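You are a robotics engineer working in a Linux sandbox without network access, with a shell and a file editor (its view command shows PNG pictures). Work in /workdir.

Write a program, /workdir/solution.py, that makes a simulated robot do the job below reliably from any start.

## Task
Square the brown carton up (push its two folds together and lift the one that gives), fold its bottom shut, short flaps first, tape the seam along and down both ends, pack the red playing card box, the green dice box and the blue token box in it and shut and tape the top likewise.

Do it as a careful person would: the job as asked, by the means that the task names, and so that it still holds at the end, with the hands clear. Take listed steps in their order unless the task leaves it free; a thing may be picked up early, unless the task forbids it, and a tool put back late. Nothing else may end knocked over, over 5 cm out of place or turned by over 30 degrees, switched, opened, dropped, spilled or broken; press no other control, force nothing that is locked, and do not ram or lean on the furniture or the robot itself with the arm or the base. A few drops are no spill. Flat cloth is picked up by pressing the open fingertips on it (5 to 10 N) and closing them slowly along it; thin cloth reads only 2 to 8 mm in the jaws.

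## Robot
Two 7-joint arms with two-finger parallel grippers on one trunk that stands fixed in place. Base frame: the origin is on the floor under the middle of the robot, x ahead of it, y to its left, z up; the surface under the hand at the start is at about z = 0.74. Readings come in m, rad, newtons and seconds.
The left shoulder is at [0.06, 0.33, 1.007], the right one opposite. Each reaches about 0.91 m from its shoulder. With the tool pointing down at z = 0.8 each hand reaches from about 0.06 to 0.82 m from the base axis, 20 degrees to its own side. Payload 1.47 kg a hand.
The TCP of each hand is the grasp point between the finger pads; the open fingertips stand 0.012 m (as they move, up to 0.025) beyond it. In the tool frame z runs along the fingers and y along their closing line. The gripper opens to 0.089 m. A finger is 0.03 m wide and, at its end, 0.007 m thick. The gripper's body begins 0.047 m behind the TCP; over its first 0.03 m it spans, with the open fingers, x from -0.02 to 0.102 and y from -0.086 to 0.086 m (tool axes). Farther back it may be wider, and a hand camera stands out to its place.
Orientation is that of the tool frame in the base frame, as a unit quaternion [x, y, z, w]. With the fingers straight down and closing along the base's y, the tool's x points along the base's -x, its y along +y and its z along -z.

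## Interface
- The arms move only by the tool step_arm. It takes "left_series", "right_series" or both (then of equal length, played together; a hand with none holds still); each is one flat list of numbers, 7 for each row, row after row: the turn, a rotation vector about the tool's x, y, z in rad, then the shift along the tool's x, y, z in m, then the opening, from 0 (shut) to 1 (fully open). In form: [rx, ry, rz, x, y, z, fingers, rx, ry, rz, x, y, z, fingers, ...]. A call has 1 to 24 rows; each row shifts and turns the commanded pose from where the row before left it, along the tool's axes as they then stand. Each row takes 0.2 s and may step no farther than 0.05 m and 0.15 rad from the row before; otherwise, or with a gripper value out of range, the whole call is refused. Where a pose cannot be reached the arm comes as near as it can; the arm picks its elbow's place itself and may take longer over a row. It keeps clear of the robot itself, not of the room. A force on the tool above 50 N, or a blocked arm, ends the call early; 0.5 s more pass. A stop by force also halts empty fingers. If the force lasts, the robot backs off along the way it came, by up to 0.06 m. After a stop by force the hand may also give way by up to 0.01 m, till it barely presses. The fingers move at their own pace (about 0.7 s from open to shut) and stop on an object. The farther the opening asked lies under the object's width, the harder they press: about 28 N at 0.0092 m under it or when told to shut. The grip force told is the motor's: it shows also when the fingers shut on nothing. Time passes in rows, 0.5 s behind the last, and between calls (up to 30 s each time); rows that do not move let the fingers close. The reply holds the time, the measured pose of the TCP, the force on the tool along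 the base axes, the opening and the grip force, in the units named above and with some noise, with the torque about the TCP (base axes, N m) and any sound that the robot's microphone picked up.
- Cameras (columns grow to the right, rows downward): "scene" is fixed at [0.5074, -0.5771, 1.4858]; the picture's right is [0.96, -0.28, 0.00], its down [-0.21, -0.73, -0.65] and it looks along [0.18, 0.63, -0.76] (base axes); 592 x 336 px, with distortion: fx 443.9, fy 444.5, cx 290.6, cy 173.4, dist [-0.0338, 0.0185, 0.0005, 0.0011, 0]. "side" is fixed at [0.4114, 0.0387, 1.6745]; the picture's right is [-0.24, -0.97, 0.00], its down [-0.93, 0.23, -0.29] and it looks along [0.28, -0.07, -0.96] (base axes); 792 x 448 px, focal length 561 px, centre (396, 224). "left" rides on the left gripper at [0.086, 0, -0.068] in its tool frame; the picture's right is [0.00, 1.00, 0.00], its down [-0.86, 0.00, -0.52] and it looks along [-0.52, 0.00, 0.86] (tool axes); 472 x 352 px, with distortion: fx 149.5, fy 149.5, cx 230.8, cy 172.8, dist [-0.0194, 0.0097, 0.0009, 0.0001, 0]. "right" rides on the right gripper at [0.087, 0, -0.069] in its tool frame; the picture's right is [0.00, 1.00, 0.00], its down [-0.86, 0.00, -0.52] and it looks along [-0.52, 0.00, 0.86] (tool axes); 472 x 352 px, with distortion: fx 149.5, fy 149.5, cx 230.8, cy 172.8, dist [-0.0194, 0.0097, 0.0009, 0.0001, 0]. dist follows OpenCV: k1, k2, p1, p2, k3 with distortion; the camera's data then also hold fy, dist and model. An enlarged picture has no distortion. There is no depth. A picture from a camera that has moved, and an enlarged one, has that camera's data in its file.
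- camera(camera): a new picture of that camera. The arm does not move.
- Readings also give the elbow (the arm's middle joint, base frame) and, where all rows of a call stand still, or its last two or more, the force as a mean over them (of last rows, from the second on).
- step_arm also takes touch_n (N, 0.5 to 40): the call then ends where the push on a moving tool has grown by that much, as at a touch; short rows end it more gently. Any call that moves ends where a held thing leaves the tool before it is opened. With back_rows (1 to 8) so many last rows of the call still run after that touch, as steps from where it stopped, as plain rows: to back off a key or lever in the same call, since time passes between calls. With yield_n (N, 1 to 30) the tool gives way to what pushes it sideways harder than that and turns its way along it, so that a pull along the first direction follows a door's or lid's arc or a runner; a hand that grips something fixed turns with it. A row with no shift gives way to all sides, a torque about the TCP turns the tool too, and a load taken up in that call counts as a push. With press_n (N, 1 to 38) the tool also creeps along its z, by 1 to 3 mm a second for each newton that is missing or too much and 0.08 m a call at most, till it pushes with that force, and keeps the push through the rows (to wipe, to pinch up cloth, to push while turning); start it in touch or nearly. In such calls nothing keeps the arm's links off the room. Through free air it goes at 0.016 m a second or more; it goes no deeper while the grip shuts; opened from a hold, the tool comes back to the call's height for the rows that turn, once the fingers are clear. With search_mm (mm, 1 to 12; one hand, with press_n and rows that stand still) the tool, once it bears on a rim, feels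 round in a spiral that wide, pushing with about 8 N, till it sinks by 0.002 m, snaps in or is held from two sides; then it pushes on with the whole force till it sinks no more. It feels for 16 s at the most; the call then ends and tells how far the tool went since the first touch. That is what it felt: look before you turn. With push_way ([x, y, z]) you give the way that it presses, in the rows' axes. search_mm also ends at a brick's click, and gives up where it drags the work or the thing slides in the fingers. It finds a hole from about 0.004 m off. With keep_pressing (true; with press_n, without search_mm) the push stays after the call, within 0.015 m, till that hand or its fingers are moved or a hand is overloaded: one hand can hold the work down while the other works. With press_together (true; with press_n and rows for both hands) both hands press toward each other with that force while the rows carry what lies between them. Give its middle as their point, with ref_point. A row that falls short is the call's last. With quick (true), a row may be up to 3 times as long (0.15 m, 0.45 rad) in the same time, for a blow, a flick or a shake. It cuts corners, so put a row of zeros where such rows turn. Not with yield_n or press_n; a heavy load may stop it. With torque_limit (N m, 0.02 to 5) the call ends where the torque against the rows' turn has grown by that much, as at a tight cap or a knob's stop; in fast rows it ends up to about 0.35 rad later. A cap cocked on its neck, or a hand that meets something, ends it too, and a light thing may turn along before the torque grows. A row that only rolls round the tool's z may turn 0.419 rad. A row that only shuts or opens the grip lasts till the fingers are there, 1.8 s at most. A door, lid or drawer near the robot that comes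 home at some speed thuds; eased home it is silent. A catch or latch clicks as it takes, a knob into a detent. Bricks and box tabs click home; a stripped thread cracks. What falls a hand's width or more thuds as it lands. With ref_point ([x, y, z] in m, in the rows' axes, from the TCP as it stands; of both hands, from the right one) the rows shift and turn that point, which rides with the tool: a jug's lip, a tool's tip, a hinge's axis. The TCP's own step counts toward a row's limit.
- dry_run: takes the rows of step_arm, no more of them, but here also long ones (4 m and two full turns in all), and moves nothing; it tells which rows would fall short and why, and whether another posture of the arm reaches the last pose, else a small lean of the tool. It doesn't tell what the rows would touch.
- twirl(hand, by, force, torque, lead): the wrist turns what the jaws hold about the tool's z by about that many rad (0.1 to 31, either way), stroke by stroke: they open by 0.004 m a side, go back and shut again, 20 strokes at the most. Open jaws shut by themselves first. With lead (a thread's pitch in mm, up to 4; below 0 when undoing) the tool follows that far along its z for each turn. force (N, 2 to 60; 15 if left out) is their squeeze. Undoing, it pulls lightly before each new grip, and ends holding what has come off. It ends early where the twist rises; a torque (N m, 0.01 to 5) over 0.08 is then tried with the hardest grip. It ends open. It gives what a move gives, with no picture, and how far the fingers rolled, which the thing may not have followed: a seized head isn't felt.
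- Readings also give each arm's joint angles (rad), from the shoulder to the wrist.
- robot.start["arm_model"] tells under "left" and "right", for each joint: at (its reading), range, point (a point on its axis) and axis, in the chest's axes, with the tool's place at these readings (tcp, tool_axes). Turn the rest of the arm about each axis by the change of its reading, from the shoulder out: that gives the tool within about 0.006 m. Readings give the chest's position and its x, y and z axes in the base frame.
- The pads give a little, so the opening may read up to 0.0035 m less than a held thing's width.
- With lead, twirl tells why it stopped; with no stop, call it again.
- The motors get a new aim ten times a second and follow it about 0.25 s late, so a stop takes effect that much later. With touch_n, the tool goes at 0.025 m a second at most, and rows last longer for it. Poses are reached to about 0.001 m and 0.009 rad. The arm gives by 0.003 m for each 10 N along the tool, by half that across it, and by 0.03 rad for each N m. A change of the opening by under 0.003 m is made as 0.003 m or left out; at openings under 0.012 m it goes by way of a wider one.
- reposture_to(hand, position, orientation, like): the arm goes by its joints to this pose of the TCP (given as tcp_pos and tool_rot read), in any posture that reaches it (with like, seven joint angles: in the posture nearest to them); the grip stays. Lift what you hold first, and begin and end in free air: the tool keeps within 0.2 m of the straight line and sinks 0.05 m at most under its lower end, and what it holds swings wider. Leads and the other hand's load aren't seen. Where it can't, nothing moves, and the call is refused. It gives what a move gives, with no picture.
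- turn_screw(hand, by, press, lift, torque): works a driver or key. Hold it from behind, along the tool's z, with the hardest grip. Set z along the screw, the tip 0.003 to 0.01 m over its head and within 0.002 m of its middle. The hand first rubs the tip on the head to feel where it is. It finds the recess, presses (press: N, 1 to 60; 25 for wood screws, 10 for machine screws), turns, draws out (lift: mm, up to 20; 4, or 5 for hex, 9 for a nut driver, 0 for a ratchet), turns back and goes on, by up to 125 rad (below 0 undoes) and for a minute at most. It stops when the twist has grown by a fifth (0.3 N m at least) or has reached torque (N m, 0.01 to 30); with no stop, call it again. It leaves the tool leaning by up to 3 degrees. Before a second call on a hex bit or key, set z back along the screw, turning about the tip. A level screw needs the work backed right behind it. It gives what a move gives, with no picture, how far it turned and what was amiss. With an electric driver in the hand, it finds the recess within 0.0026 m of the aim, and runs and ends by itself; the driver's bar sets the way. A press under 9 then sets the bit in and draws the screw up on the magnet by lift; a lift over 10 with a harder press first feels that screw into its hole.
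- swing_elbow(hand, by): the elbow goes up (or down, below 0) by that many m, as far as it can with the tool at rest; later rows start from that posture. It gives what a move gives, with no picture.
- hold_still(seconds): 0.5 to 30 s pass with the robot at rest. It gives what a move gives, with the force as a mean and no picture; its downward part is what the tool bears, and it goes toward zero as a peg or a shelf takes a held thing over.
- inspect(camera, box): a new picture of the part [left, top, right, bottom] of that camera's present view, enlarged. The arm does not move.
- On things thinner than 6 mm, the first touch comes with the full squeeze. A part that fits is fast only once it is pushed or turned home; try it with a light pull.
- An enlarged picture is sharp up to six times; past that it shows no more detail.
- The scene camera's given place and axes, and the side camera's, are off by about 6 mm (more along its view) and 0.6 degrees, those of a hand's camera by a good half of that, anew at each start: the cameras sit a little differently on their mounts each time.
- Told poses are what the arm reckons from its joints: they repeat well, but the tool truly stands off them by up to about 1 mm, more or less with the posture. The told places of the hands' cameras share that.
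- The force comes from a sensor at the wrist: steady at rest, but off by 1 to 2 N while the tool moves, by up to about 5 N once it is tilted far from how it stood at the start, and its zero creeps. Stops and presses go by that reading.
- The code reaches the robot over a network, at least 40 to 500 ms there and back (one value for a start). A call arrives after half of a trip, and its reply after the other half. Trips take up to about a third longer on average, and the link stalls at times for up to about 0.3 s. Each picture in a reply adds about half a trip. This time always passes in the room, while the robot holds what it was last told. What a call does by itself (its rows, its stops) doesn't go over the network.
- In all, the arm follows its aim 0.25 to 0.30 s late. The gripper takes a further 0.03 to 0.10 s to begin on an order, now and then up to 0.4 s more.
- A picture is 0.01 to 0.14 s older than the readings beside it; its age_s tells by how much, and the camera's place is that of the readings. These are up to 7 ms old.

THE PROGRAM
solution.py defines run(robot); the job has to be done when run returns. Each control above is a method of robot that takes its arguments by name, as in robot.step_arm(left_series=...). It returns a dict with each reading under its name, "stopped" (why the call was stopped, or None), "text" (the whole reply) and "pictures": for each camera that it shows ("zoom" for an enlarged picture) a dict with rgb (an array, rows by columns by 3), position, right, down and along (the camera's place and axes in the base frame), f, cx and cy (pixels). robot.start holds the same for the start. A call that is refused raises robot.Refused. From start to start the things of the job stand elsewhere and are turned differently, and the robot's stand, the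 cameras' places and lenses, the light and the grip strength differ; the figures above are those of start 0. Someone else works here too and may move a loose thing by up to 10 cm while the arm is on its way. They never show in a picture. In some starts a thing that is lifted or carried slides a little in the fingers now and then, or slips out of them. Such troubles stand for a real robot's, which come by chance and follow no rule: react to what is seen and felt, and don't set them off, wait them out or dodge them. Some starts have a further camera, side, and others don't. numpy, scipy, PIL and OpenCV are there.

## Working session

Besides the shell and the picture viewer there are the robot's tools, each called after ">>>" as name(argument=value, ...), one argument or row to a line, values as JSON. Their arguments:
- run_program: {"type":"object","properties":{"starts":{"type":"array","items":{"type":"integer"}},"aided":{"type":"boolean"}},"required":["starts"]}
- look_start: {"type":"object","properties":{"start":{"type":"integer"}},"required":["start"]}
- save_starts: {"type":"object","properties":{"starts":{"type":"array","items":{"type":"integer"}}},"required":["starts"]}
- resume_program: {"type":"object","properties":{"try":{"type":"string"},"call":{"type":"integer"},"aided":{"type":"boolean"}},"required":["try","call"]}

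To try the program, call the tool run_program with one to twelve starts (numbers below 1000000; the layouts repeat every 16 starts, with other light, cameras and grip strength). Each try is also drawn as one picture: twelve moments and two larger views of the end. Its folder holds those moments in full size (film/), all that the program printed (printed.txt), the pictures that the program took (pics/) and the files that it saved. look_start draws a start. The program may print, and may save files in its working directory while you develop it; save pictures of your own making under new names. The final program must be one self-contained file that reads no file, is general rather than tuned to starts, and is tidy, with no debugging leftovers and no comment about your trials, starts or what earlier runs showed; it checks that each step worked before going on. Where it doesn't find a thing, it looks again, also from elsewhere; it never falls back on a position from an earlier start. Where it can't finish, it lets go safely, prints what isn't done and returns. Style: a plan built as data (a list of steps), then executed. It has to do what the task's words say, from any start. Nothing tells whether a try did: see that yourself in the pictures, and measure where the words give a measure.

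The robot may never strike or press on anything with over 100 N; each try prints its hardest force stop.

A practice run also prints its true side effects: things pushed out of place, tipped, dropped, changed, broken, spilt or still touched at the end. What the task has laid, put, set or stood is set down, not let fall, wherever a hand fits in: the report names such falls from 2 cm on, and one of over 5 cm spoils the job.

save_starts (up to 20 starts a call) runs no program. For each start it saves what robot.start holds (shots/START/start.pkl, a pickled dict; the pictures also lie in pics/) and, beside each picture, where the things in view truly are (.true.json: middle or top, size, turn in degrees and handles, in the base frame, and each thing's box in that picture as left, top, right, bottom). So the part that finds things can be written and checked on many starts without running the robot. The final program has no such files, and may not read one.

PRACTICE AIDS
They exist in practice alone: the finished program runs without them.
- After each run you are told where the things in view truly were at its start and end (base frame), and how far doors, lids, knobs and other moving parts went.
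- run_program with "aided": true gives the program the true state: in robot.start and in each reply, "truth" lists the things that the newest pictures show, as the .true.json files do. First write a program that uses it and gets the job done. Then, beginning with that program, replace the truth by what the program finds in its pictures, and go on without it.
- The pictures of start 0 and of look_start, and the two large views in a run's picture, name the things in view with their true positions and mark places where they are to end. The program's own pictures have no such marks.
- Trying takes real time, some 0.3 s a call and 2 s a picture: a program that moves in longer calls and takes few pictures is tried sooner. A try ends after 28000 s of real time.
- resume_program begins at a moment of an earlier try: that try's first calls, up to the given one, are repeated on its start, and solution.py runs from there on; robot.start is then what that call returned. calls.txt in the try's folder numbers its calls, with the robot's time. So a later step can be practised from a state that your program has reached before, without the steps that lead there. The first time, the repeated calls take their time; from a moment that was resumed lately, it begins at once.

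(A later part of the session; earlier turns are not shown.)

```bash
cd /workdir/src; cat k_tape.py z_plan.py f_paths.py
```

```text
# ---------------------------------------------------------------------------- steps: taping

ON_END, ON_LID = END + ROLLER_RADIUS, ROLLER_RADIUS
# The roller's way: along, height, the gun's lean, and which way the surface faces (None round a corner).
STRIP_START = [(ON_END, -0.065, 5, 90), (ON_END, -0.036, 5, 90), (ON_END, -0.008, 5, 90), (ON_END, 0.002, 5, None),
               (0.108, 0.012, 5, None), (0.093, ON_LID + 0.003, 5, None), (0.093, ON_LID, 5, 0), (0.07, ON_LID, 5, 0),
               (0.045, ON_LID, 5, 0)]
STRIP_REST = [(0.02, ON_LID, 10, 0), (-0.005, ON_LID, 12, 0), (-0.03, ON_LID, 18, 0), (-0.055, ON_LID, 28, 0),
              (-0.078, ON_LID, 38, 0), (-0.095, ON_LID, 46, 0), (-0.111, 0.009, 49, None), (-ON_END - 0.004, -0.002, 49, None),
              (-ON_END - 0.004, -0.01, 49, None)]
STRIP_END = [(-ON_END, height, 49, -90) for height in (-0.01, -0.03, -0.05, -0.067)]
ROLLER_FORCE = 6.5


def strip_way(bench):
    return [taping(bench.carton, bench.stance, GUN_HELD, *where) for *where, _ in STRIP_START + STRIP_REST + STRIP_END]


def way_to_carton(bench):
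    return gun_way(bench.places["gun"], bench.carton, bench.others("gun"))


def gun_in_hand(bench):
    """How the gun hangs in the fingers. None if they have slid toward the tail of its handle."""
    with suppress(Failure):
        held = bench.in_hand("right", GUN_GRASP, (0.0, 0.03, 0.06, 0.09))
        ahead, aside, _ = abs(GUN_GRASP.rot @ (held.pos - GUN_HELD.pos))
        if ahead < 0.02 and aside < 0.008:
            return held
    bench.rig.lost.add("gun")
    return None


def seize_gun(bench, name, pose, *widths):
    rig = bench.rig
    rig.settle("right")
    if rig.move(step=0.01, touch=10, right=pose):
        raise Failure(f"the hand meets something above the {TITLES[name]}")
    rig.seize("right", name, 0.0)
    if not min(widths) - 0.004 < rig.width("right") < max(widths) + 0.004:
        rig.holding["right"] = None
        raise Failure(f"it is not the {TITLES[name]} that is between the fingers")


def hang_gun(bench):
    """Lifts the fallen gun by the tail of its handle, which pivots in the fingers till the gun hangs."""
    rig, arm, side = bench.rig, bench.rig.arms["right"], -1 if bench.rests["gun"] == TIPPED else 1
    cramped = hand_room(on_tail(bench.places["gun"], side, 0, 0), bench.others("gun")) < 0.015

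    def lifting(angle, grip=0.0):
        return on_tail(bench.places["gun"], side, angle, cramped * side * 30 * cos(angle), grip)

    bench.step_aside("right")
    rig.approach(right=[arm.lifted(on_tail(bench.places["gun"], side, 35, 0), 0.3), lifting(0), arm.within_reach(lifting(90))])
    if not bench.sight("gun", "right"):
        raise Failure("the tape gun is not where it was")
    rig.move(right=arm.lifted(lifting(0, 0.55), 0.2))
    seize_gun(bench, "tail", lifting(0, 0.55), HANDLE_WIDTH, HANDLE_DEPTH)
    rig.move(step=0.012, right=[arm.within_reach(lifting(angle)) for angle in range(15, 91, 15)])


def way_on_edge(bench):
    """The hand's way with the roll of the gun on edge to the free room at its home."""
    arm = bench.rig.arms["right"]
    grasp, goal = (on_roll(place, bench.rests["gun"]) for place in (bench.places["gun"], bench.home.shifted(GUN_HANDLE[0])))
    way = subdivided({"right": grasp}, {"right": [grasp, *arm.way_round(grasp, goal)]}, 0.04, 0.24)["right"]
    points = (edge_points(bench.blocks("gun"), 0.02) - grasp.pos) @ grasp.rot
    swept = np.concatenate([points @ pose.rot.T + pose.pos for pose in way])
    lift = 0.08 if clearance(swept + 0.08 * Z, bench.blocks("carton")) > 0.02 else bench.top + 0.03
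    return [arm.within_reach(pose.moved(lift * Z)) for pose in way] + [arm.within_reach(goal)]


def fetch_gun(bench):
    """Takes the gun that stands on edge by its roll, which is high above whatever lies around, and carries it to its home."""
    rig, way = bench.rig, way_on_edge(bench)
    grasp = on_roll(bench.places["gun"], bench.rests["gun"]).opened(1.0)
    rig.approach(right=[rig.arms["right"].lifted(grasp, FREE_AIR), grasp, *way])
    rig.move(right=way[0].opened(1.0))
    seize_gun(bench, "roll", grasp, ROLL_WIDTH)
    rig.move(step=0.012, turn=0.08, right=way[:-1])


def stand_gun(bench):
    *_, above, standing = way_on_edge(bench)
    bench.rig.move(step=0.012, turn=0.08, right=above)
    bench.rig.lower("right", standing, 1.0, 0.03)
    bench.rig.move(step=0.012, right=above.opened(1.0))


def raise_tail(bench):
    """Rolls the gun that stands on edge forward: from its tail onto its nose, or from there till it hangs."""
    rig, arm, rest = bench.rig, bench.rig.arms["right"], bench.rests["gun"]

    def cost(tilt):
        way = tail_way(arm, bench.places["gun"], rest, tilt)
        return (strain(rig, [{"right": pose} for pose in way]) + (tilt / 30) ** 2
                + lacking([hand_room(pose, bench.others("gun")) for pose in way], 0.03, 0.005))

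    before, grasp, *rising = tail_way(arm, bench.places["gun"], rest, min(range(-45, 46, 15), key=cost))
    rig.approach(right=[arm.lifted(before, FREE_AIR), before, grasp, *rising])
    rig.move(step=0.02, right=before)
    seize_gun(bench, "tail", grasp, HANDLE_DEPTH if rest == TAIL_DOWN else HANDLE_WIDTH)
    rig.move(step=0.012, turn=0.08, right=rising)
    if rest == TAIL_DOWN:
        rig.release("right", grasp.grip)


def lay_gun(bench):
    """Sets the nose of the hanging gun down at its home, and lowers the handle so that the gun lies on its right side."""
    rig, arm = bench.rig, bench.rig.arms["right"]
    laying = [on_tail(bench.home.shifted(-0.06), 1, angle, 46) for angle in range(90, 0, -15)]
    passing = np.linspace(rig.aim["right"].pos, laying[0].pos) * (1, 1, 0) + (TABLE + 0.08) * Z
    height = 0.37 if clearance(passing, bench.blocks("carton")) > 0.12 else 0.33 + bench.top
    rig.rise(height, ["right"], step=0.015)
    ways = [subdivided(rig.aim, {"right": arm.way_round(rig.aim["right"], arm.lifted(laying[0], height), laps)}, 0.06, 0.24)
            for laps in (0, -1, 1)]  # the wrist may be wound up either way
    way = min((way["right"] for way in ways), key=lambda way: arm.effort(rig.joints("right"), way, (-30, 90), ()))
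    rig.move(step=0.02, turn=0.08, right=[*way, laying[0].moved(0.04 * Z)])
    rig.move(step=0.004, touch=2, right=laying[0])
    slack = rig.aim["right"].pos - laying[0].pos
    rig.move(step=0.008, right=[pose.moved(slack) for pose in laying])
    rig.move(step=0.004, touch=12, right=on_tail(bench.home, 1, 3, 46))  # the nose slides home
    rig.lower("right", on_tail(bench.home, 1, 0, 46), 0.55)
    rig.move(step=0.02, right=on_gun(bench.home, 0.14))
    bench.places["gun"], bench.rests["gun"] = bench.home, FLAT


def recover_gun(bench):
    """Checks that the gun lies at its home, and brings it there if it does not."""
    rig, arm, home = bench.rig, bench.rig.arms["right"], bench.home
    for _ in range(5):
        if rig.holding["right"]:
            (stand_gun if rig.holding["right"] == "roll" else lay_gun)(bench)
        if bench.rests["gun"] in EDGE_SLOPES or not bench.sight("gun", "right"):
            bench.seek(["gun"])
        place, rest = bench.places["gun"], bench.rests["gun"]
        if rest == FLAT and place.is_near(home, 0.035, 20):
            return
        if rest not in EDGE_SLOPES:
            hang_gun(bench)
        elif place.is_near(home.shifted(GUN_HANDLE[0]), 0.1, 40) or arm.stretch(on_roll(place, rest)) > FULL_STRETCH - 0.015:
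            raise_tail(bench)
        else:
            fetch_gun(bench)
    raise Failure("the tape gun does not lie at its home")


def take_gun(bench):
    rig = bench.rig
    if rig.holding["right"] == "gun":
        return
    if "gun" in rig.lost:
        recover_gun(bench)
    rig.rise(FREE_AIR, ["right"])
    place = bench.places["gun"]
    onward = way_to_carton(bench) + ([] if bench.attempt % 2 else strip_way(bench))
    rig.approach(right=[on_gun(place, 0.28), on_gun(place), *onward])
    rig.move(right=on_gun(place, 0.14))
    if not bench.sight("gun", "right"):
        bench.seek(["gun"])
        raise Failure("the tape gun is not where it was")
    if "gun" not in rig.lost:
        bench.home = bench.places["gun"]
    rig.move(right=on_gun(bench.places["gun"], 0.07))
    bench.confirm("gun", ["right"])
    seize_gun(bench, "gun", on_gun(bench.places["gun"]), HANDLE_WIDTH)
    rig.shift("right", 0.06 * Z, step=0.006)
    rig.move(right=way_to_carton(bench))


def lay_strip(bench):
    """With the left hand holding the flaps down, rolls one strip up the right end, along the seam and down the left end."""
    take_gun(bench)
    rig, stance = bench.rig, bench.stance
    ready = way_to_carton(bench)[-1]
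    rig.rise(ready.pos[2] - TABLE, ["right"])
    rig.approach((-5, 65), right=[ready, *strip_way(bench)])
    place = bench.view_carton(["left"])
    held, push = gun_in_hand(bench), ROLLER_FORCE
    if not held:
        return_gun(bench)
        raise Failure("the tape gun has slid in the fingers")

    def gun(*where):
        return taping(place, stance, held, *where)

    def left(hold, grip, gap):
        return on_lid(place, stance, *hold, grip, gap)

    def roll_along(way):
        nonlocal push
        for *where, facing in way:
            if facing is None:
                rig.move(step=0.007, right=gun(*where))
                push = ROLLER_FORCE
                continue
            for _ in range(4):
                rig.move(step=0.007, turn=0.06, rest=2, right=gun(*where, facing, push))
                missing = ROLLER_FORCE - rig.force("right") @ (Z * cos(facing) + place.along * sin(facing))
                push += np.clip(0.8 * missing, -5, 5)
                if missing < 2:
                    break
            else:
                raise Failure("the roller does not bear on the carton")

    rig.approach((25, 85), left=[left(SEAM_HOLD, 0.75, 0.12), left(SEAM_HOLD, 0, 0), left(SIDE_HOLD, 0, 0)])
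    bench.confirm("carton", ["left"])
    rig.move(rest=2, left=left(SEAM_HOLD, 0.75, 0.05))
    rig.tare("left")
    rig.move(step=0.005, left=[left(SEAM_HOLD, grip, gap) for grip, gap in ((0.65, 0.02), (0.5, 0), (0.3, -0.003))])
    rig.bear(lambda gap: {"left": left(SEAM_HOLD, 0.2, gap)}, -0.009, 17, -0.02)
    rig.move(rest=2, right=[gun(ON_END + 0.035, -0.04, 5), gun(ON_END + 0.015, -0.062, 5)])
    rig.tare("right")
    rig.sounds.clear()
    roll_along(STRIP_START)
    if "rip" not in rig.sounds:
        raise Failure("the tape has not taken hold")
    bench.doubts, bench.angles[:] = [bench.state], 90
    rig.move(step=0.02, rest=2, left=[left(SEAM_HOLD, 0.3, 0.025), left(SIDE_HOLD, 0.0, 0.025), left(SIDE_HOLD, 0.0, 0.008)])
    rig.tare("left")
    rig.bear(lambda gap: {"left": left(SIDE_HOLD, 0.0, gap)}, -0.009, 21, -0.022)
    roll_along(STRIP_REST)
    rig.tare("right")
    roll_along(STRIP_END)
    for lean in (43, 39, 35, 31):  # till the blade has cut the tape
        if [sound for sound in rig.sounds if sound in ("rip", "snap")][-1:] == ["rip"]:
            rig.move(step=0.005, turn=0.05, rest=2, right=gun(*STRIP_END[-1][:2], lean, -90, push))
    rig.move(step=0.006, right=gun(-ON_END - 0.02, -0.066, 35))
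    rig.move(left=[left(SIDE_HOLD, 0.0, 0.02), left(SIDE_HOLD, 0.0, 0.04).moved(0.03 * place.across)])
    rig.move(step=0.025, right=[gun(-ON_END - 0.02, 0.06, 25), gun(0.0, 0.06, 10), ready.moved((bench.top - 0.02) * Z), ready])
    bench.view_carton(["left"])
    if not bench.taped:
        raise Failure("the flaps have sprung open")


def tape(bench):
    """Lays a strip. If the gun is lost once the tape holds, the look at the seam will tell whether it needs another."""
    if bench.rig.holding["right"] or not bench.taped:
        lay_strip(bench)


def carry_gun_home(bench):
    """Takes the gun back the way it came and lays it down. One that has slid hangs lower and reaches farther ahead."""
    rig, home = bench.rig, bench.home
    bench.places["gun"] = home
    sag = 0.0 if gun_in_hand(bench) else 0.1
    way = [pose.moved(sag * Z) for pose in way_to_carton(bench)]
    way = way[np.argmax([np.sum(pose.rot * rig.aim["right"].rot) for pose in way])::-1]
    rig.rise(way[0].pos[2] - TABLE, ["right"])
    rig.approach(right=way + [on_gun(home)])
    rig.move(right=way)
    rig.settle("right")
    rig.lost.discard("gun")
    held = gun_in_hand(bench)
    laid = carrying(held, home.at(), home.axes) if held else on_gun(home.shifted(-0.05), grip=0.0)
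    rig.move(step=0.005, touch=12, right=laid.moved(0.01 * Z))  # a drooping nose touches first
    rig.lower("right", laid, GUN_GRASP.grip)
    rig.move(step=0.02, right=on_gun(home, 0.14))


def return_gun(bench):
    rig = bench.rig
    if rig.holding["right"] == "gun":
        carry_gun_home(bench)
    recover_gun(bench)
    rig.rise(FREE_AIR, ["right"])
    rig.approach(right=[beside(bench.carton, FREE_AIR)["right"]])


def seam_is_taped(bench):
    """Compares the colour on the seam with the board's beside it, along the lid and down both ends."""
    run, across = np.meshgrid(np.linspace(-0.135, 0.135, 55), (-0.017, 0.017, -0.031, 0.031))
    height = MIDDLE[bench.stance] + LID - np.maximum(abs(run) - END, 0)
    points = bench.carton.world(np.dstack([np.clip(run, -END, END), across, height])).reshape(-1, 3)
    covered = False
    for hand in HANDS:
        view = bench.rig.picture(hand, points, 0.02)
        tones = view.tones_at(points).reshape(*run.shape, 3) * EDGE_WEIGHTS
        seen = view.shows(points, bench.blocks("carton")).reshape(run.shape).all(0)
        covered |= seen & (np.linalg.norm(tones[:2] - tones[2:], axis=-1).mean(0) > 0.11)
    return bench.taped and all(part.mean() > 0.5 for part in (covered[:5], covered[9:28], covered[28:-9], covered[-5:]))


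def look_over(bench):
    """Looks at the seam from both ends, and lays another strip if a part of it is bare."""
    empty_hands(bench)
    bench.view_carton()
    if not seam_is_taped(bench):
        lay_strip(bench)
        return_gun(bench)
        raise Failure("a part of the seam was bare")


# ---------------------------------------------------------------------------- the plan

def take_hands_clear(bench):
    bench.rig.rise(FREE_AIR)


class Step(NamedTuple):
    title: str
    action: object
    arguments: tuple = ()


PLAN = [
    Step("find the carton", find_carton),
    Step("find the tape gun, the boxes and the free room", find_the_rest),
    Step("clear a place to work", clear_work_place),
    Step("slide the carton clear", make_room),
    Step("square the carton", square),
    Step("stand it bottom up", roll, ("on flaps",)),
    Step("fold the bottom's short flaps", fold_short_flaps),
    Step("fold the bottom's long flaps", fold_long_flaps),
    Step("take the tape gun", take_gun),
    Step("tape the bottom", tape),
    Step("put the gun back", return_gun),
    Step("look the bottom over", look_over),
    Step("lay the carton on its side", roll, ("lying",)),
    Step("stand it upright", roll, ("upright",)),
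    Step("spread the top's long flaps", spread_flaps),
    Step("pack the red playing card box", pack, ("red",)),
    Step("pack the green dice box", pack, ("green",)),
    Step("pack the blue token box", pack, ("blue",)),
    Step("fold the top's short flaps", fold_short_flaps),
    Step("fold the top's long flaps", fold_long_flaps),
    Step("take the tape gun again", take_gun),
    Step("tape the top", tape),
    Step("put the gun back for good", return_gun),
    Step("look the top over", look_over),
    Step("take the hands clear", take_hands_clear),
]
ATTEMPTS = 6


def let_go(bench):
    """Takes the hands off the work: the tape gun first, while the left hand still steadies the carton."""
    rig = bench.rig
    for hands in (["right"], ["left"]) if rig.holding["right"] == "gun" else (HANDS,):
        with suppress(*rig.troubles):
            rig.back_off(hands)


def empty_hands(bench):
    for name in filter(None, list(bench.rig.holding.values())):
        if name in BOXES:
            return_box(bench, name)
        else:
            return_gun(bench)


def restore(bench):
    """Brings the standing carton back to the work place if it has got far from it."""
    if bench.stance != "lying" and "gun" not in bench.rig.lost:
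        goal = work_place(bench)
        if not bench.carton.is_near(goal, 0.04, 12):
            empty_hands(bench)
            roll(bench, bench.stance)


def perform(bench, step):
    """Tries a step a few times, each time from what is then to be seen. True if it worked."""
    for bench.attempt in range(ATTEMPTS):
        try:
            if bench.attempt % 2:
                restore(bench)
            step.action(bench, *step.arguments)
            return True
        except bench.rig.troubles as trouble:
            print(f"{step.title}: {trouble}")
            let_go(bench)
    return False


def run(robot):
    bench = Bench(Rig(robot))
    for index, step in enumerate(PLAN):
        if not perform(bench, step):
            perform(bench, Step("put down what the hands hold", empty_hands))
            print("Not done: " + "; ".join(step.title for step in PLAN[index:]))
            return
    print("The carton is packed and taped.")


# ---------------------------------------------------------------------------- poses at the carton

def series(pairs):
    """Pairs of poses, one after the other, as a list for each hand."""
    return {hand: [pair[hand] for pair in pairs] for hand in HANDS}


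def raised(pair, by):
    return {hand: pose.moved(by * Z) for hand, pose in pair.items()}


def over_end(place, hand, tilt):
    """A hand that leans out over its end of the carton, its camera on the right."""
    return leaning(SIDE[hand] * place.along, tilt, place.along)


def beside(place, height):
    """Both hands open above the carton's ends, their cameras looking at it."""
    return {"left": Pose(place.at(-0.17, -0.04, height), leaning(-place.along, 15, heading(35)), 1.0),
            "right": Pose(place.at(0.15, 0, height), leaning(place.along, 15), 1.0)}


def fingering(arm, point, gap):
    """Shut fingertips on top of a point, the hand leaning toward its shoulder as far as reach demands."""
    back = (arm.shoulder - point) * (1, 1, 0)
    tilt = np.interp(np.linalg.norm(back), (0.55, 0.7, 0.86), (0, 18, 50))
    return touching(point, Z, leaning(unit(back), tilt, SIDE[arm.hand] * np.cross(Z, back)), 0.0, gap)


def on_flat(rig, flat, spots, gap):
    points = {hand: flat.at(along, 0, np.interp(along, (-0.17, -0.03), (0.007, 0.012))) for hand, along in zip(HANDS, spots)}
    return {hand: fingering(rig.arms[hand], point, gap) for hand, point in points.items()}


def at_fold(base, hand, along, height, tilt):
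    """The inner corner of the shut fingertips at a point, measured from the middle of the wall that lies on the table."""
    rot = leaning(SIDE[hand] * base.along, tilt)
    return Pose(base.at(along, 0, height) - rot @ (-0.015, 0, tip_length(0)), rot, 0.0)


def on_folds(base, square, gaps):
    """The left hand behind the fold that stays and the right hand on the one that rises, with the walls opened to an angle."""
    tilt, (left, right) = np.interp(square, (45, 90), (5, 27)), np.broadcast_to(gaps, 2)
    rise = max(WIDTH * sin(square) + np.interp(square, (30, 90, 120), (0.0015, -0.0015, 0.0015)), 0.006)
    fold = LENGTH / 2 + WIDTH * cos(square)
    return {"left": at_fold(base, "left", -LENGTH / 2 - 1.2 * left, 0.033 * sin(tilt) - 0.0008, tilt),
            "right": at_fold(base, "right", fold + 0.9 * right, rise, np.interp(square, (22, 75), (8, 0)))}


def clamping(place, height, rolled, hold, gap, grip=0.35):
    """Both hands on the carton's ends, `hold` (toward the robot, up) off its middle, its top rolled away by an angle.

    The right hand turns the carton with its spread fingers; one corner of the left fingertips is the pivot.
    """
    spin = turn_matrix(-np.radians(rolled) * place.along)
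    middle = place.at(height=height) + spin @ (hold[1] * Z - hold[0] * place.across)
    wrist = spin @ (Z * cos(45) - place.across * sin(45))
    rots = {"left": leaning(-place.along, 42, heading(place.yaw + 130)),
            "right": tool_axes(-place.along * cos(51) - wrist * sin(51), -wrist)}
    return {hand: touching(middle + side * END * place.along, side * place.along, rots[hand], grip * (hand == "right"), gap)
            for hand, side in SIDE.items()}


def on_flap(hinge, out, fold, reach, rot, gap, face=1):
    """Shut fingertips on the outer face (or the inner one, -1) of a flap that is folded in by an angle."""
    if fold * face < 0:  # it leans toward the fingers and meets them with its edge
        fold, reach, gap = 0, reach - 1.2 * FLAP * (1 - cos(fold)), gap + FLAP * abs(sin(fold))
    return touching(hinge + reach * (Z * cos(fold) - out * sin(fold)), face * (out * cos(fold) + Z * sin(fold)),
                    rot, 0.0, BOARD / 2 + gap)


def on_short_flaps(place, stance, folds, gap=0.0, reach=0.04):
    return {hand: on_flap(place.at(side * (END - BOARD / 2), 0, MIDDLE[stance] + SHORT_HINGE), side * place.along,
                          fold, reach, over_end(place, hand, np.interp(fold, (130, 178), (20, 3.5))), gap)
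            for (hand, side), fold in zip(SIDE.items(), np.broadcast_to(folds, 2))}


def on_long_flaps(place, stance, folds, gap=0.0, reach=0.04, face=1, tilt=32):
    """The left hand on the near flap and the right hand on the far one."""
    return {hand: on_flap(place.at(0.018 * side, side * (FLANK - BOARD / 2), MIDDLE[stance] + LONG_HINGE), side * place.across,
                          fold, reach, over_end(place, hand, tilt), gap, face)
            for (hand, side), fold in zip(SIDE.items(), np.broadcast_to(folds, 2))}


def on_lid(place, stance, along, across, bearing, tilt, grip, gap):
    """The left hand's fingertips on the shut flaps, the wrist tilted to the left and turned to the far side by a bearing."""
    rot = leaning(heading(place.yaw + 180 - bearing), tilt, Z)
    return touching(place.at(along, across, MIDDLE[stance] + LID), Z, rot, grip, gap)


def on_gun(place, lift=0.0, grip=0.55):
    """The right hand on the handle of the lying gun, tilted so that the handle's tail bears against its body."""
    return Pose(place.at(-0.055, GUN_HANDLE[1], GUN_MIDDLE + 0.0025 + lift), leaning(-place.along, 46, place.along), grip)


def carrying(held, origin, axes):
    """The hand's pose that gives a held thing an origin and axes."""
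    rot = axes @ held.rot.T
    return Pose(origin - rot @ held.pos, rot, held.grip)


def taping(place, stance, held, along, height, lean, facing=0.0, push=0.0):
    """The right hand with the gun's roller at a point over the lid, the handle leaning the way it goes, to the left.

    The pose allows for the arm's give under a push on a surface that faces up (0), right (90) or left (-90).
    """
    nose = -Z * cos(lean) + place.along * sin(lean)
    axes = np.column_stack([nose, np.cross(nose, place.across), -place.across])
    force = -push * (Z * cos(facing) + place.along * sin(facing))
    swing = place.along * cos(lean - 10) + Z * sin(lean - 10)
    give = force * (0.0008, 0.0008, 0.0004) + 0.0012 * swing * (swing @ force)
    return carrying(held, place.at(along, 0, MIDDLE[stance] + LID + height) + give - axes @ GUN_ROLLER, axes)


GUN_GRASP = on_gun(Place(0, 0, 0))
GUN_HELD = Pose((TABLE * Z - GUN_GRASP.pos) @ GUN_GRASP.rot, GUN_GRASP.rot.T, 0.0)
GUN_POINTS = edge_points([block._replace(rings=None) for block in gun_blocks()], 0.015) @ GUN_HELD.rot.T + GUN_HELD.pos


def gun_way(gun, carton, around):
    """From the gun's place to beside the carton, as low as the blocks around allow.

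    The hand rolls half round on the way, which turns the gun nose down.
    """
    start, ready = on_gun(gun), taping(carton.shifted(END + 0.135, 0, -42), "upright", GUN_HELD, 0, 0, 5)
    lean = turn_vector(ready.rot @ turn_matrix(np.pi * Z) @ start.rot.T)
    way = []
    for share in np.linspace(0, 1, 9):
        rot = turn_matrix(share * lean) @ start.rot @ turn_matrix(-share * np.pi * Z)
        pose = Pose(start.pos + share * (ready.pos - start.pos), rot, 0.0)
        points = GUN_POINTS @ pose.rot.T + pose.pos
        lift = TABLE + 0.06 - points[:, 2].min()
        while lift < 0.25 and min(clearance(points + lift * Z, around), hand_room(pose.moved(lift * Z), around)) < 0.03:
            lift += 0.02
        way.append(pose.moved(lift * Z))
    return way


def on_tail(place, side, raised_by, tilt, grip=0.0):
    """The hand on the tail of the gun's handle, raised by an angle about the nose; `side` is -1 for a tipped gun."""
    tail = turn_matrix(np.radians(raised_by) * place.across) @ (-0.277 * place.along + 0.026 * Z)
    rot = leaning(-place.along, tilt, side * place.along)
    return Pose(place.at(0.152, side * GUN_HANDLE[1], 0.004) + tail - 0.01 * rot[:, 2], rot, grip)


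def on_roll(place, rest):
    """The hand across the roll of the gun that stands on edge, leaning over the end that is down."""
    axes, origin = on_edge(EDGE_SLOPES[rest])
    rot = leaning(place.along, 35) if rest == NOSE_DOWN else leaning(-place.along, 15)
    return Pose(place.world(origin + axes @ GUN_ROLL) - 0.032 * rot[:, 2], rot, 0.0)


def tail_way(arm, place, rest, tilt):
    """The hand's way to the tail of the gun that stands on edge, and on with it as the gun rolls forward."""
    def pose(slope):
        axes, origin = on_edge(slope)
        nose = place.axes @ axes[:, 0]
        rot = (tool_axes(nose * cos(tilt) - place.across * sin(tilt), place.across) if rest == NOSE_DOWN
               else leaning(place.along, slope - 13 - tilt / 2, place.along))
        tail = place.shifted(0.001 * (slope - EDGE_SLOPES[rest])).world(origin + axes @ (GUN_HANDLE - 0.036 * X))
        return Pose(tail - 0.01 * rot[:, 2], rot, 0.0)

    grasp, *rising = map(pose, np.linspace(EDGE_SLOPES[rest], 90 if rest == NOSE_DOWN else EDGE_SLOPES[NOSE_DOWN], 6))
    return [grasp.opened(0.65).moved(-back * grasp.rot[:, 2]) for back in (0.08, 0)] + list(map(arm.within_reach, rising))


class Grasp(NamedTuple):
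    """How a hand holds a box of some size."""
    hand: str
    size: tuple
    turn: float         # of the line that the fingers close along, against the box
    tilt: float         # of the hand about that line
    offset: float       # from the box's middle
    turn_inside: float  # of that line against the carton

    def pose(self, place, lift=0.0, margin=0.0):
        """The hand at a box that stands `lift` above the table, with a margin between each finger and the box."""
        place = place.shifted(turn=self.turn)
        grip = min((self.size[int(self.turn) // 90 % 2] + 2 * margin) / FULL_OPENING, 1.0)
        rot = leaning(place.across, self.tilt)
        tips = place.at(0, self.offset, lift + max(self.size[2] - 0.016, 0.005 + 0.015 * abs(sin(self.tilt))))
        return Pose(tips - rot[:, 2] * tip_length(0.63), rot, grip)


FLAPS_HOLD = (0.0, -0.04, -90, 35)   # along, across, bearing and tilt of the left hand: on both short flaps,
SEAM_HOLD = (-0.06, 0.0, 0, 36)      # on both long ones,
SIDE_HOLD = (-0.062, 0.061, 25, 50)  # and out of the gun's way
```

```bash
cd /workdir/src; cat e_rig.py g_bench.py
```

```text
# ---------------------------------------------------------------------------- the robot

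class Rig:
    """The robot: it takes its hands along paths of poses, and pictures with their cameras."""

    def __init__(self, robot):
        self.robot = robot
        self.troubles = (Failure, robot.Refused, ValueError)
        self.reading = dict(robot.start)
        self.arms = {hand: Arm(hand, robot.start["arm_model"][hand], np.array(robot.start["chest position"])) for hand in HANDS}
        self.aim = {hand: self.measured(hand, 1.0) for hand in HANDS}
        self.lens = {hand: View.of(robot.start["pictures"][hand]).placed(pose.rot.T, -pose.pos @ pose.rot)
                     for hand, pose in self.aim.items()}
        self.mount_error = {hand: np.zeros(6) for hand in HANDS}
        self.zero = {hand: np.zeros(3) for hand in HANDS}
        self.holding = dict.fromkeys(HANDS)
        self.lost = set()      # what has slipped in or from the fingers and is not yet set right
        self.sounds = []
        self.obstacles = list  # gives the blocks that the arms keep away from

    def call(self, name, **arguments):
        reply = getattr(self.robot, name)(**arguments)
        self.reading.update(reply)
        for line in re.findall(r"heard: (.*)", reply["text"]):
            self.sounds += re.findall(r"\w+", line)
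        return reply

    def measured(self, hand, grip=None):
        rot = Rotation.from_quat(self.reading[hand + "_tool_rot"]).as_matrix()
        return Pose(np.array(self.reading[hand + "_tcp_pos"]), rot, self.aim[hand].grip if grip is None else grip)

    def force(self, hand):
        return self.reading[hand + "_wrist_force"] - self.zero[hand]

    def tare(self, *hands):
        self.zero.update({hand: np.array(self.reading[hand + "_wrist_force"]) for hand in hands})

    def width(self, hand):
        return self.reading[hand + "_gripper_width"]

    def joints(self, hand):
        return np.array(self.reading[hand + "_joint angles"])

    def move(self, step=0.04, turn=0.13, rest=0, touch=None, **ways):
        """Takes hands through their poses, in time with each other. True where a touch ended the move."""
        ways = {hand: way if isinstance(way, list) else [way] for hand, way in ways.items()}
        return self.play({hand: path + path[-1:] * rest for hand, path in subdivided(self.aim, ways, step, turn).items()}, touch)

    def play(self, paths, touch):
        arguments = {"touch_n": touch} if touch else {}
        while any(paths.values()):
            for hand, path in paths.items():
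                rows = []
                for pose in path[:24]:
                    last, self.aim[hand] = self.aim[hand], pose
                    rows += [*turn_vector(last.rot.T @ pose.rot), *(pose.pos - last.pos) @ last.rot, pose.grip]
                arguments[hand + "_series"] = [float(number) for number in rows]
            reply = self.call("step_arm", **arguments)
            stop = reply["stopped"]
            if stop or "out of reach" in reply["text"]:
                self.aim.update({hand: self.measured(hand) for hand in paths})
                if not stop:
                    raise Failure("a hand cannot reach its place")
                if "held thing left" not in stop:
                    if touch and "as much as was asked" in stop:
                        return True
                    raise Failure("the arm was stopped: " + stop)
                self.check_holds()
                row = re.search(r"row (\d+)", stop)
                done = int(row.group(1)) if row else 24
                return self.move(step=0.02, touch=touch, **{hand: path[done:] or path[-1:] for hand, path in paths.items()})
            self.check_holds()
            paths = {hand: path[24:] for hand, path in paths.items()}
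        return False

    def check_holds(self):
        for hand, name in self.holding.items():
            if name and self.width(hand) < self.aim[hand].grip * FULL_OPENING + 0.0015:
                self.holding[hand] = None
                self.lost.add(name)
                raise Failure(f"the {TITLES[name]} is not between the fingers")

    def shift(self, hand, by, **options):
        return self.move(**{hand: self.aim[hand].moved(by)}, **options)

    def bear(self, poses_at, gaps, force, deepest):
        """Narrows a gap for each hand in `poses_at(gap)` until they push with a force. Returns these gaps."""
        outward = {hand: unit(pose.pos - poses_at(0)[hand].pos) for hand, pose in poses_at(0.01).items()}
        gaps, give, last = np.broadcast_to(gaps, len(outward)), 0.00045, None
        for _ in range(10):
            self.move(step=0.004, rest=2, **{hand: poses_at(gap)[hand] for hand, gap in zip(outward, gaps)})
            missing = force - np.array([self.force(hand) @ way for hand, way in outward.items()])
            if abs(missing.mean()) < 1.5:
                return gaps
            if gaps.max() <= deepest and missing.mean() > 0:
                break
            if last and missing.mean() * last < 0:
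                give /= 1 - missing.mean() / last
            gaps, last = np.maximum(gaps - np.clip(missing * give, -0.005, 0.005), deepest), missing.mean()
        raise Failure("the hands do not meet what they should press on")

    def grip(self, **openings):
        self.move(**{hand: self.aim[hand].opened(grip) for hand, grip in openings.items()})

    def seize(self, hand, name, grip):
        self.holding[hand] = name
        self.grip(**{hand: grip})

    def release(self, hand, opening):
        self.holding[hand] = None
        self.grip(**{hand: opening})

    def lower(self, hand, pose, opening, tolerance=0.018):
        """Lowers what a hand holds until it bears, which it should do near a pose, and opens the fingers."""
        self.move(step=0.004, touch=3, **{hand: pose.moved(-0.008 * Z)})
        if self.aim[hand].pos[2] > pose.pos[2] + tolerance:
            raise Failure(f"the {TITLES[self.holding[hand]]} meets something on its way down")
        self.release(hand, opening)

    def back_off(self, hands):
        """Takes hands off what they press on and up into free air. They keep only what they are meant to hold."""
        self.settle(*hands)
        poses = {}
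        for hand in hands:
            pose, force = self.aim[hand], np.maximum(self.force(hand), (-np.inf, -np.inf, 0))
            caught = not self.holding[hand] and self.width(hand) > pose.grip * FULL_OPENING + 0.002
            poses[hand] = pose.moved(0.015 * force / max(np.linalg.norm(force), 5)).opened(1.0 if caught else pose.grip)
        self.move(step=0.004, **poses)
        self.rise(FREE_AIR, hands, step=0.015)

    def settle(self, *hands):
        """In free air: takes the measured pose as the start of the next move, which then makes up for any drift."""
        self.aim.update({hand: self.measured(hand) for hand in hands})

    def approach(self, elbow=(-12, 70), **ways):
        """In free air: takes hands to the first poses of their ways, in postures that suit the rest of these ways."""
        for hand, way in ways.items():
            free = FREE_AIR
            if self.holding[hand] == "gun":
                free += GUN_HANG
                self.ease_elbow(hand, way, elbow)
            arm, joints = self.arms[hand], self.joints(hand)
            high = arm.lifted(way[0] if len(ways) == 1 else way[0]._replace(pos=self.aim[hand].pos), free)
            effort = partial(arm.effort, elbow=elbow, obstacles=self.obstacles())
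            direct, anew = (subdivided({hand: start}, {hand: lead + way}, 0.08, 0.25)[hand]
                            for start, lead in ((self.aim[hand], arm.way_round(self.aim[hand], way[0])), (high, [])))
            options = [(effort(joints, direct), ())]
            if options[0][0] > 2:
                options += [(2 + effort(start, anew) + 0.15 * np.sum((start - joints)[:6] ** 2), tuple(start))
                            for swivel in np.linspace(elbow[0], elbow[1] - 10, 5) for start in arm.postures(high, swivel)]
            cost, start = min(options)
            if cost == np.inf:
                raise Failure("a hand cannot reach its place")
            if start:
                self.rise(free, ways)
                self.reposture(hand, high, np.array(start))
        self.move(**{hand: self.arms[hand].way_round(self.aim[hand], way[0]) for hand, way in ways.items()})
        self.settle(*ways)

    def ease_elbow(self, hand, way, elbow):
        """In free air: swings the elbow to where the arm follows a way with most ease, the hand staying where it is."""
        arm, pose = self.arms[hand], self.aim[hand]
        path = subdivided({hand: pose}, {hand: way}, 0.08, 0.25)[hand]
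        swung = [arm.solve(self.joints(hand), pose, swivel) for swivel in range(*elbow, 5)]
        best = min([self.joints(hand)] + [each for each in swung if each is not None and arm.room(each).min() > 0.12],
                   key=lambda each: arm.effort(each, path, elbow, self.obstacles()))
        if np.abs(best - self.joints(hand)).max() > 0.1:
            self.reposture(hand, pose, best)

    def reposture(self, hand, pose, joints):
        """Goes to a pose by the joints, if need be in stages."""
        arm = self.arms[hand]
        start = self.joints(hand)
        for parts in (1, 2, 4):
            try:
                for share in np.arange(1, parts + 1) / parts:
                    like = start + share * (joints - start)
                    pos, rot = (pose.pos, pose.rot) if share == 1 else arm.forward(like)[:2]
                    pos = np.r_[pos[:2], max(pos[2], min(pose.pos[2], self.aim[hand].pos[2]))]
                    stop = self.call("reposture_to", hand=hand, position=pos.tolist(), like=like.tolist(),
                                     orientation=Rotation.from_matrix(rot).as_quat().tolist())["stopped"]
                    self.settle(hand)
                    if stop:
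                        raise Failure("the arm was stopped: " + stop)
                return
            except self.robot.Refused:
                start = self.joints(hand)
        raise Failure("the arm finds no way to its next posture")

    def rise(self, height, hands=HANDS, **options):
        """Takes hands straight up to a height over the table, if they are lower."""
        low = {hand: self.arms[hand].lifted(self.aim[hand], height) for hand in hands
               if self.aim[hand].pos[2] < TABLE + height - 0.01}
        if low:
            self.move(**low, **options)

    def picture(self, hand, points=None, margin=0.0):
        """A new picture from a hand's camera, enlarged to show the given points with a margin around them."""
        poses = {each: self.measured(each, self.width(each) / FULL_OPENING) for each in HANDS}
        lens = self.lens[hand].placed(poses[hand].rot, poses[hand].pos)
        low, high = np.zeros(2), lens.size
        if points is not None:
            pixels = lens.project(np.concatenate([points + margin * way for way in (X, Y, -X, -Y)]))
            low = np.clip(pixels.min(0) - 4, 0, lens.size - 60)
            high = np.clip(pixels.max(0) + 4, low + 60, lens.size)
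        view = View.of(self.call("inspect", camera=hand, box=[int(edge) for edge in (*low, *high)])["pictures"]["zoom"])
        view.in_the_way = [block for pose in poses.values() for block in hand_blocks(pose)[1:]]
        return corrected(view, poses[hand], self.mount_error[hand])


# ---------------------------------------------------------------------------- what is known of the table

WALLS, NEAR, RIGHT, FAR, LEFT = range(5)  # the carton's angles: between its walls, and the folds of its upper flaps
NEAREST = Place(0.2, -0.25, 0)            # the robot's stand keeps the table from coming nearer than this

# Where the hands survey the table from: x, the left and the right hand's y, and how far their cameras are turned outward.
LOOKOUTS = ((0.47, 0.04, -0.55, 90), (0.56, 0.14, -0.38, 90), (0.45, 0.04, -0.55, 175), (0.40, -0.06, -0.66, 90))


class Bench:
    """Where the things are and what state the carton is in, kept up to date by looking."""

    def __init__(self, rig):
        self.rig = rig
        self.places = {}
        self.front = NEAREST     # the table's front edge, heading into the table
        self.leftmost = None     # how far to the left along that edge the table is known to go
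        self.stance = "lying"
        self.angles = np.array([2.0, 0, 0, 0, 0])
        self.lower = 0           # the fold of the lower flaps
        self.doubts = []         # other states that the carton may be in
        self.packed = []         # the boxes that are done
        self.rests = dict.fromkeys(("gun", *BOXES), FLAT)
        self.home = None         # the place that the gun was taken from
        self.grasp = None        # of the box that was picked up last
        self.attempt = 0         # how often the present step has been tried before
        rig.obstacles = partial(self.blocks, "carton", "leaflet")

    @property
    def carton(self):
        return self.places["carton"]

    @carton.setter
    def carton(self, place):
        for name in self.packed:
            box = self.places[name]
            self.places[name] = place.shifted(*self.carton.local(box.at())[:2], box.yaw - self.carton.yaw)
        self.places["carton"] = place

    @property
    def state(self):
        return self.carton, self.stance, self.angles.copy(), self.lower

    @state.setter
    def state(self, state):
        self.carton, self.stance, self.angles[:], self.lower = state

    @property
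    def taped(self):
        """Only tape holds the upper long flaps flat."""
        return self.angles[NEAR] == self.angles[FAR] == 90

    @property
    def top(self):
        """The height of the carton's highest point."""
        return edge_points(self.blocks("carton"), 0.03)[:, 2].max() - TABLE

    def floor(self, name, place):
        """The height of what a thing rests on at a place: the table, the carton's bottom or a box packed before it."""
        along, across, _ = abs(self.carton.local(place.at()))
        if self.stance != "upright" or along > END or across > FLANK:
            return 0.0
        earlier = self.blocks(*itertools.takewhile(lambda other: other != name, self.packed))
        return max([block.centre[2] + block.half[2] - TABLE for block in earlier
                    if block.gap(place.at(height=block.centre[2] - TABLE)) < 0.01], default=BOARD)

    def shape_at(self, name, place, rest):
        return gun_blocks(rest) if name == "gun" else box_blocks(box_size(name, rest), self.floor(name, place))

    def shape(self, name):
        if name == "carton":
            return carton_blocks(self.stance, self.angles[0], self.angles[1:], self.lower)
        return leaflet_blocks() if name == "leaflet" else self.shape_at(name, self.places[name], self.rests[name])

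    def likely_rests(self, name):
        return (FLAT, TIPPED) if name in self.rig.lost else (FLAT,)

    def blocks(self, *names):
        return [block for name in names if name in self.places for block in stood(self.shape(name), self.places[name])]

    def others(self, *names):
        return self.blocks(*(name for name in self.places if name not in names))

    def overviews(self):
        """Pictures of the whole table from high up, each time with two more from elsewhere."""
        views = []
        self.rig.rise(0.35)
        for x, *ys, turn in LOOKOUTS:
            ways = {hand: [Pose(np.array([x, y, TABLE + 0.37]), tool_axes(-Z, heading(-SIDE[hand] * turn)), 1.0)]
                    for hand, y in zip(HANDS, ys) if not self.rig.holding[hand]}
            self.rig.approach(**ways)
            views += [self.rig.picture(hand) for hand in ways]
            yield views

    def sight(self, name, hand, reaches=(0.025, 0.15)):
        """Looks for the gun or a box near its known place, from where the hand is. True if it is there."""
        for reach in reaches:
            known, found = self.places[name], []
            views = [self.rig.picture(hand, edge_points(self.blocks(name), 0.02), reach + 0.02).without_print(known.at())]
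            views[0].in_the_way += self.blocks("carton")[:8]
            for rest in self.likely_rests(name):
                look = look_of(name, rest, self.floor(name, known))
                place, contrast = spot(views, look, known, reach, self.blocks(*{"gun", "red"} - {name, *self.packed}))
                outline = Outline(partial(self.shape_at, name, place, rest), spacing=0.005)
                fit = outline.refine(views, outline.search(views, place, 0.018, 12 if name == "gun" else 90, 0.003, 4))
                likely = fit.support > 0.45 and self.handle_shows(views, fit.place, rest) if name == "gun" else fit.support > 0.55
                if likely and contrast > 0.2:
                    found.append((fit.support - 0.05 * (rest != FLAT), fit.place, rest))
            if found:
                _, self.places[name], self.rests[name] = max(found)
                return True
        return False

    def handle_shows(self, views, place, rest):
        """Whether some pictures are red where the handle of a gun at a place would be."""
        handle, *others = stood(gun_blocks(rest), place) + self.blocks("carton")
        points = handle.centre + np.linspace(-0.055, 0.055, 12)[:, None] * handle.axes[:, 0]
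        redness = np.concatenate([(view.tones_at(points) @ REDNESS)[view.shows(points, others)] for view in views])
        return np.sum(redness > 0.4) >= 0.7 * len(redness)

    def glance_around(self):
        """Notes where the gun and the boxes on the table now lie, as far as the hands see them from where they are."""
        for name in ("gun", *BOXES):
            if name not in self.packed:
                self.sight(name, self.nearest_hand(self.places[name]))

    def nearest_hand(self, place):
        empty = [hand for hand in HANDS if not self.rig.holding[hand]]
        return min(empty, key=lambda hand: abs(self.rig.aim[hand].pos[1] - place.y))

    def in_hand(self, hand, grasped, slides=(0.0,)):
        """How the thing in a hand hangs, as a pose in the tool's axes.

        `grasped` is the hand at the thing lying at the origin; `slides` tell roughly how far ahead the thing may have slid.
        """
        name, pose = self.rig.holding[hand], self.rig.measured(hand)
        rot = grasped.rot @ pose.rot.T
        shape = self.shape_at(name, Place(0, 0, 0), self.rests[name])
        points = (edge_points(stood(shape, Place(0, 0, 0)), 0.02) - grasped.pos) @ rot + pose.pos
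        views = [self.rig.picture(hand, points, 0.02).without_print(pose.pos).placed(rot, grasped.pos - rot @ pose.pos)]

        def hanging(droop, sunk):
            pivot, spin = grasped.pos - TABLE * Z, turn_matrix(np.radians(droop) * grasped.rot[:, 1])
            return spin, pivot - spin @ pivot - 0.001 * sunk * Z

        outline = Outline(lambda *slip: [block.placed(*hanging(*slip)) for block in shape], (0, 0), 0.004)
        shapes = list(itertools.product(range(-12, 13, 4), range(-3, 10, 3)))
        fit = max((outline.refine(views, outline.search(views, Place(slide, 0, 0), 0.015, 0, 0.003, shapes=shapes))
                   for slide in slides), key=attrgetter("support"))
        if fit.support < 0.4:
            raise Failure(f"the {TITLES[name]} is not in the hand as it should be")
        spin, shift = hanging(*fit.angles)
        return Pose((fit.place.world(shift) - grasped.pos) @ grasped.rot, grasped.rot.T @ fit.place.axes @ spin, pose.grip)

    def spot_on_table(self, views, name, rest, ruled_out=()):
        beyond = stood([Block(-0.42 * X, (0.4, 1.0, 0.05))], self.front)
        around = (self.carton.toward(self.home, 0.5), 0.5) if name == "gun" and self.home else (Place(0.55, -0.25, 0), 0.65)
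        return spot(views, look_of(name, rest), *around, [*beyond, *ruled_out])

    def pick_out(self, name, views):
        """Takes a closer look at the two likeliest places of a thing in some overviews. True if it is at one of them."""
        known, ruled_out = dict(self.places), self.blocks(*{"gun"} - {name})
        for _ in range(2):
            spots = [self.spot_on_table(views, name, rest, ruled_out) for rest in self.likely_rests(name)]
            self.places[name], self.rests[name] = max(spots, key=itemgetter(1))[0], FLAT
            ruled_out += self.blocks(name)
            if self.sight(name, self.nearest_hand(self.places[name]), (0.025,)):
                return True
        self.places = known
        return name == "gun" and name in self.rig.lost and len(views) > 2 and self.pick_out_on_edge(views)

    def pick_out_on_edge(self, views):
        """Matches a gun that stands on edge with overviews from several places. True if it is there."""
        found, reds = [], [view.only(HUES["gun"][0]) for view in views]
        for rest in EDGE_SLOPES:
            outline, guess = Outline(partial(gun_blocks, rest)), self.spot_on_table(views, "gun", rest, self.blocks("red"))[0]
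            fit = outline.refine(views, outline.search(views + 2 * reds, guess, 0.048, 180, 0.004, 5))
            if fit.support > 0.55 and self.handle_shows(views, fit.place, rest):
                found.append((fit.support, fit.place, rest))
        if found:
            _, self.places["gun"], self.rests["gun"] = max(found)
        return bool(found)

    def seek(self, names):
        """Looks all over the table for the gun or for boxes."""
        missing = names
        for views in self.overviews():
            missing = [name for name in missing if not self.pick_out(name, views)]
            if not missing:
                return views
        raise Failure("not found: " + ", ".join(TITLES[name] for name in missing))

    def fit_carton(self, views, reach, turn, choices):
        """Matches the carton with pictures. The angles that have choices are measured, the others kept."""
        def build(*free):
            angles = self.angles.copy()
            angles[list(choices)] = free
            strip = tape_blocks(self.stance) if self.taped else []
            return carton_blocks(self.stance, angles[0], angles[1:], self.lower) + strip

        coarse, fine = (Outline(build, self.angles[list(choices)], spacing) for spacing in (0.014, 0.008))
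        place = self.carton if reach < 0.03 else coarse.search(views, self.carton, reach, turn, 0.008, 5)
        shapes = [(angle, *coarse.angles[1:]) for angle in choices.get(WALLS, ())]
        place = coarse.search(views, place, 0.02 + 0.001 * len(shapes), 12, shapes=shapes)
        if choices:
            coarse.angles = coarse.bend(views, place, dict(enumerate(choices.values())))
            place = coarse.search(views, place, 0.008, 3, 0.002, 1.5)
            coarse.angles = coarse.bend(views, place, dict(enumerate(choices.values())))
        return fine.refine(views, place, coarse.angles)

    def likeliest(self, hands, choices, reach, turn):
        """Of the states that the carton may be in, the one that new pictures bear out best, after how well they do."""
        states = (*self.doubts, self.state)
        views = [self.rig.picture(hand, edge_points(self.blocks("carton"), 0.03), reach) for hand in hands]
        found = []
        for self.state in states:
            fit = self.fit_carton(views, reach, turn, choices)
            self.carton, self.angles[list(choices)] = fit.place, fit.angles
            found.append((fit.support, self.state))
        self.state = states[-1]
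        return max(found, key=itemgetter(0))

    def sight_carton(self, hands=HANDS, choices=None, around=(0.13, 40)):
        """Looks for the carton from where the hands are: at its known place and, unless it is plainly there, around it."""
        look, known = partial(self.likeliest, hands, choices or {}), self.state
        support, state = look(0.02, 12)
        if support < 0.6:
            self.state = look(*around)[1]
            support, state = max((support, state), look(0.02, 12), key=itemgetter(0))
        seen = support > 0.46
        self.state, self.doubts = (state, []) if seen else (known, self.doubts)
        return seen

    def stand_by(self, hands=HANDS, rise=0.0):
        """Takes hands to their places above the carton's ends."""
        height = max(self.top, 0.12) + 0.08 + rise
        poses = beside(self.carton._replace(yaw=np.clip(self.carton.yaw, -115, -70)), height)
        self.rig.rise(height - 0.03, hands)
        self.rig.approach(**{hand: [self.rig.arms[hand].within_reach(poses[hand])] for hand in hands})

    def step_aside(self, working):
        """Lifts both hands over the flaps and takes the idle one out of the way."""
        idle = HANDS[working == "left"]
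        self.rig.rise(0.24)
        aside = np.array([0.45, -0.48 * SIDE[idle] - 0.12, TABLE + 0.33])
        self.rig.approach(**{idle: [Pose(aside, tool_axes(-Z, -SIDE[idle] * Y), 1.0)]})

    def view_carton(self, hands=HANDS, choices=None):
        """Measures the carton from above its ends, if need be from higher up and farther around."""
        for rise, around in ((0.0, (0.13, 40)), (0.12, (0.2, 60))):
            self.stand_by(hands, rise)
            if self.sight_carton(hands, choices, around):
                return self.carton
        raise Failure("the carton is not to be seen as it should stand")

    def confirm(self, name, hands=HANDS):
        """A last look before touching a thing."""
        before = self.places[name]
        seen = self.sight_carton(hands) if name == "carton" else self.sight(name, hands[0])
        after = self.places[name]
        if not seen or before.distance(after) > 0.008 or abs(wrap(after.yaw - before.yaw, 90)) > 6:
            raise Failure(f"the {TITLES[name]} is not where it was")
        self.places[name] = before
```

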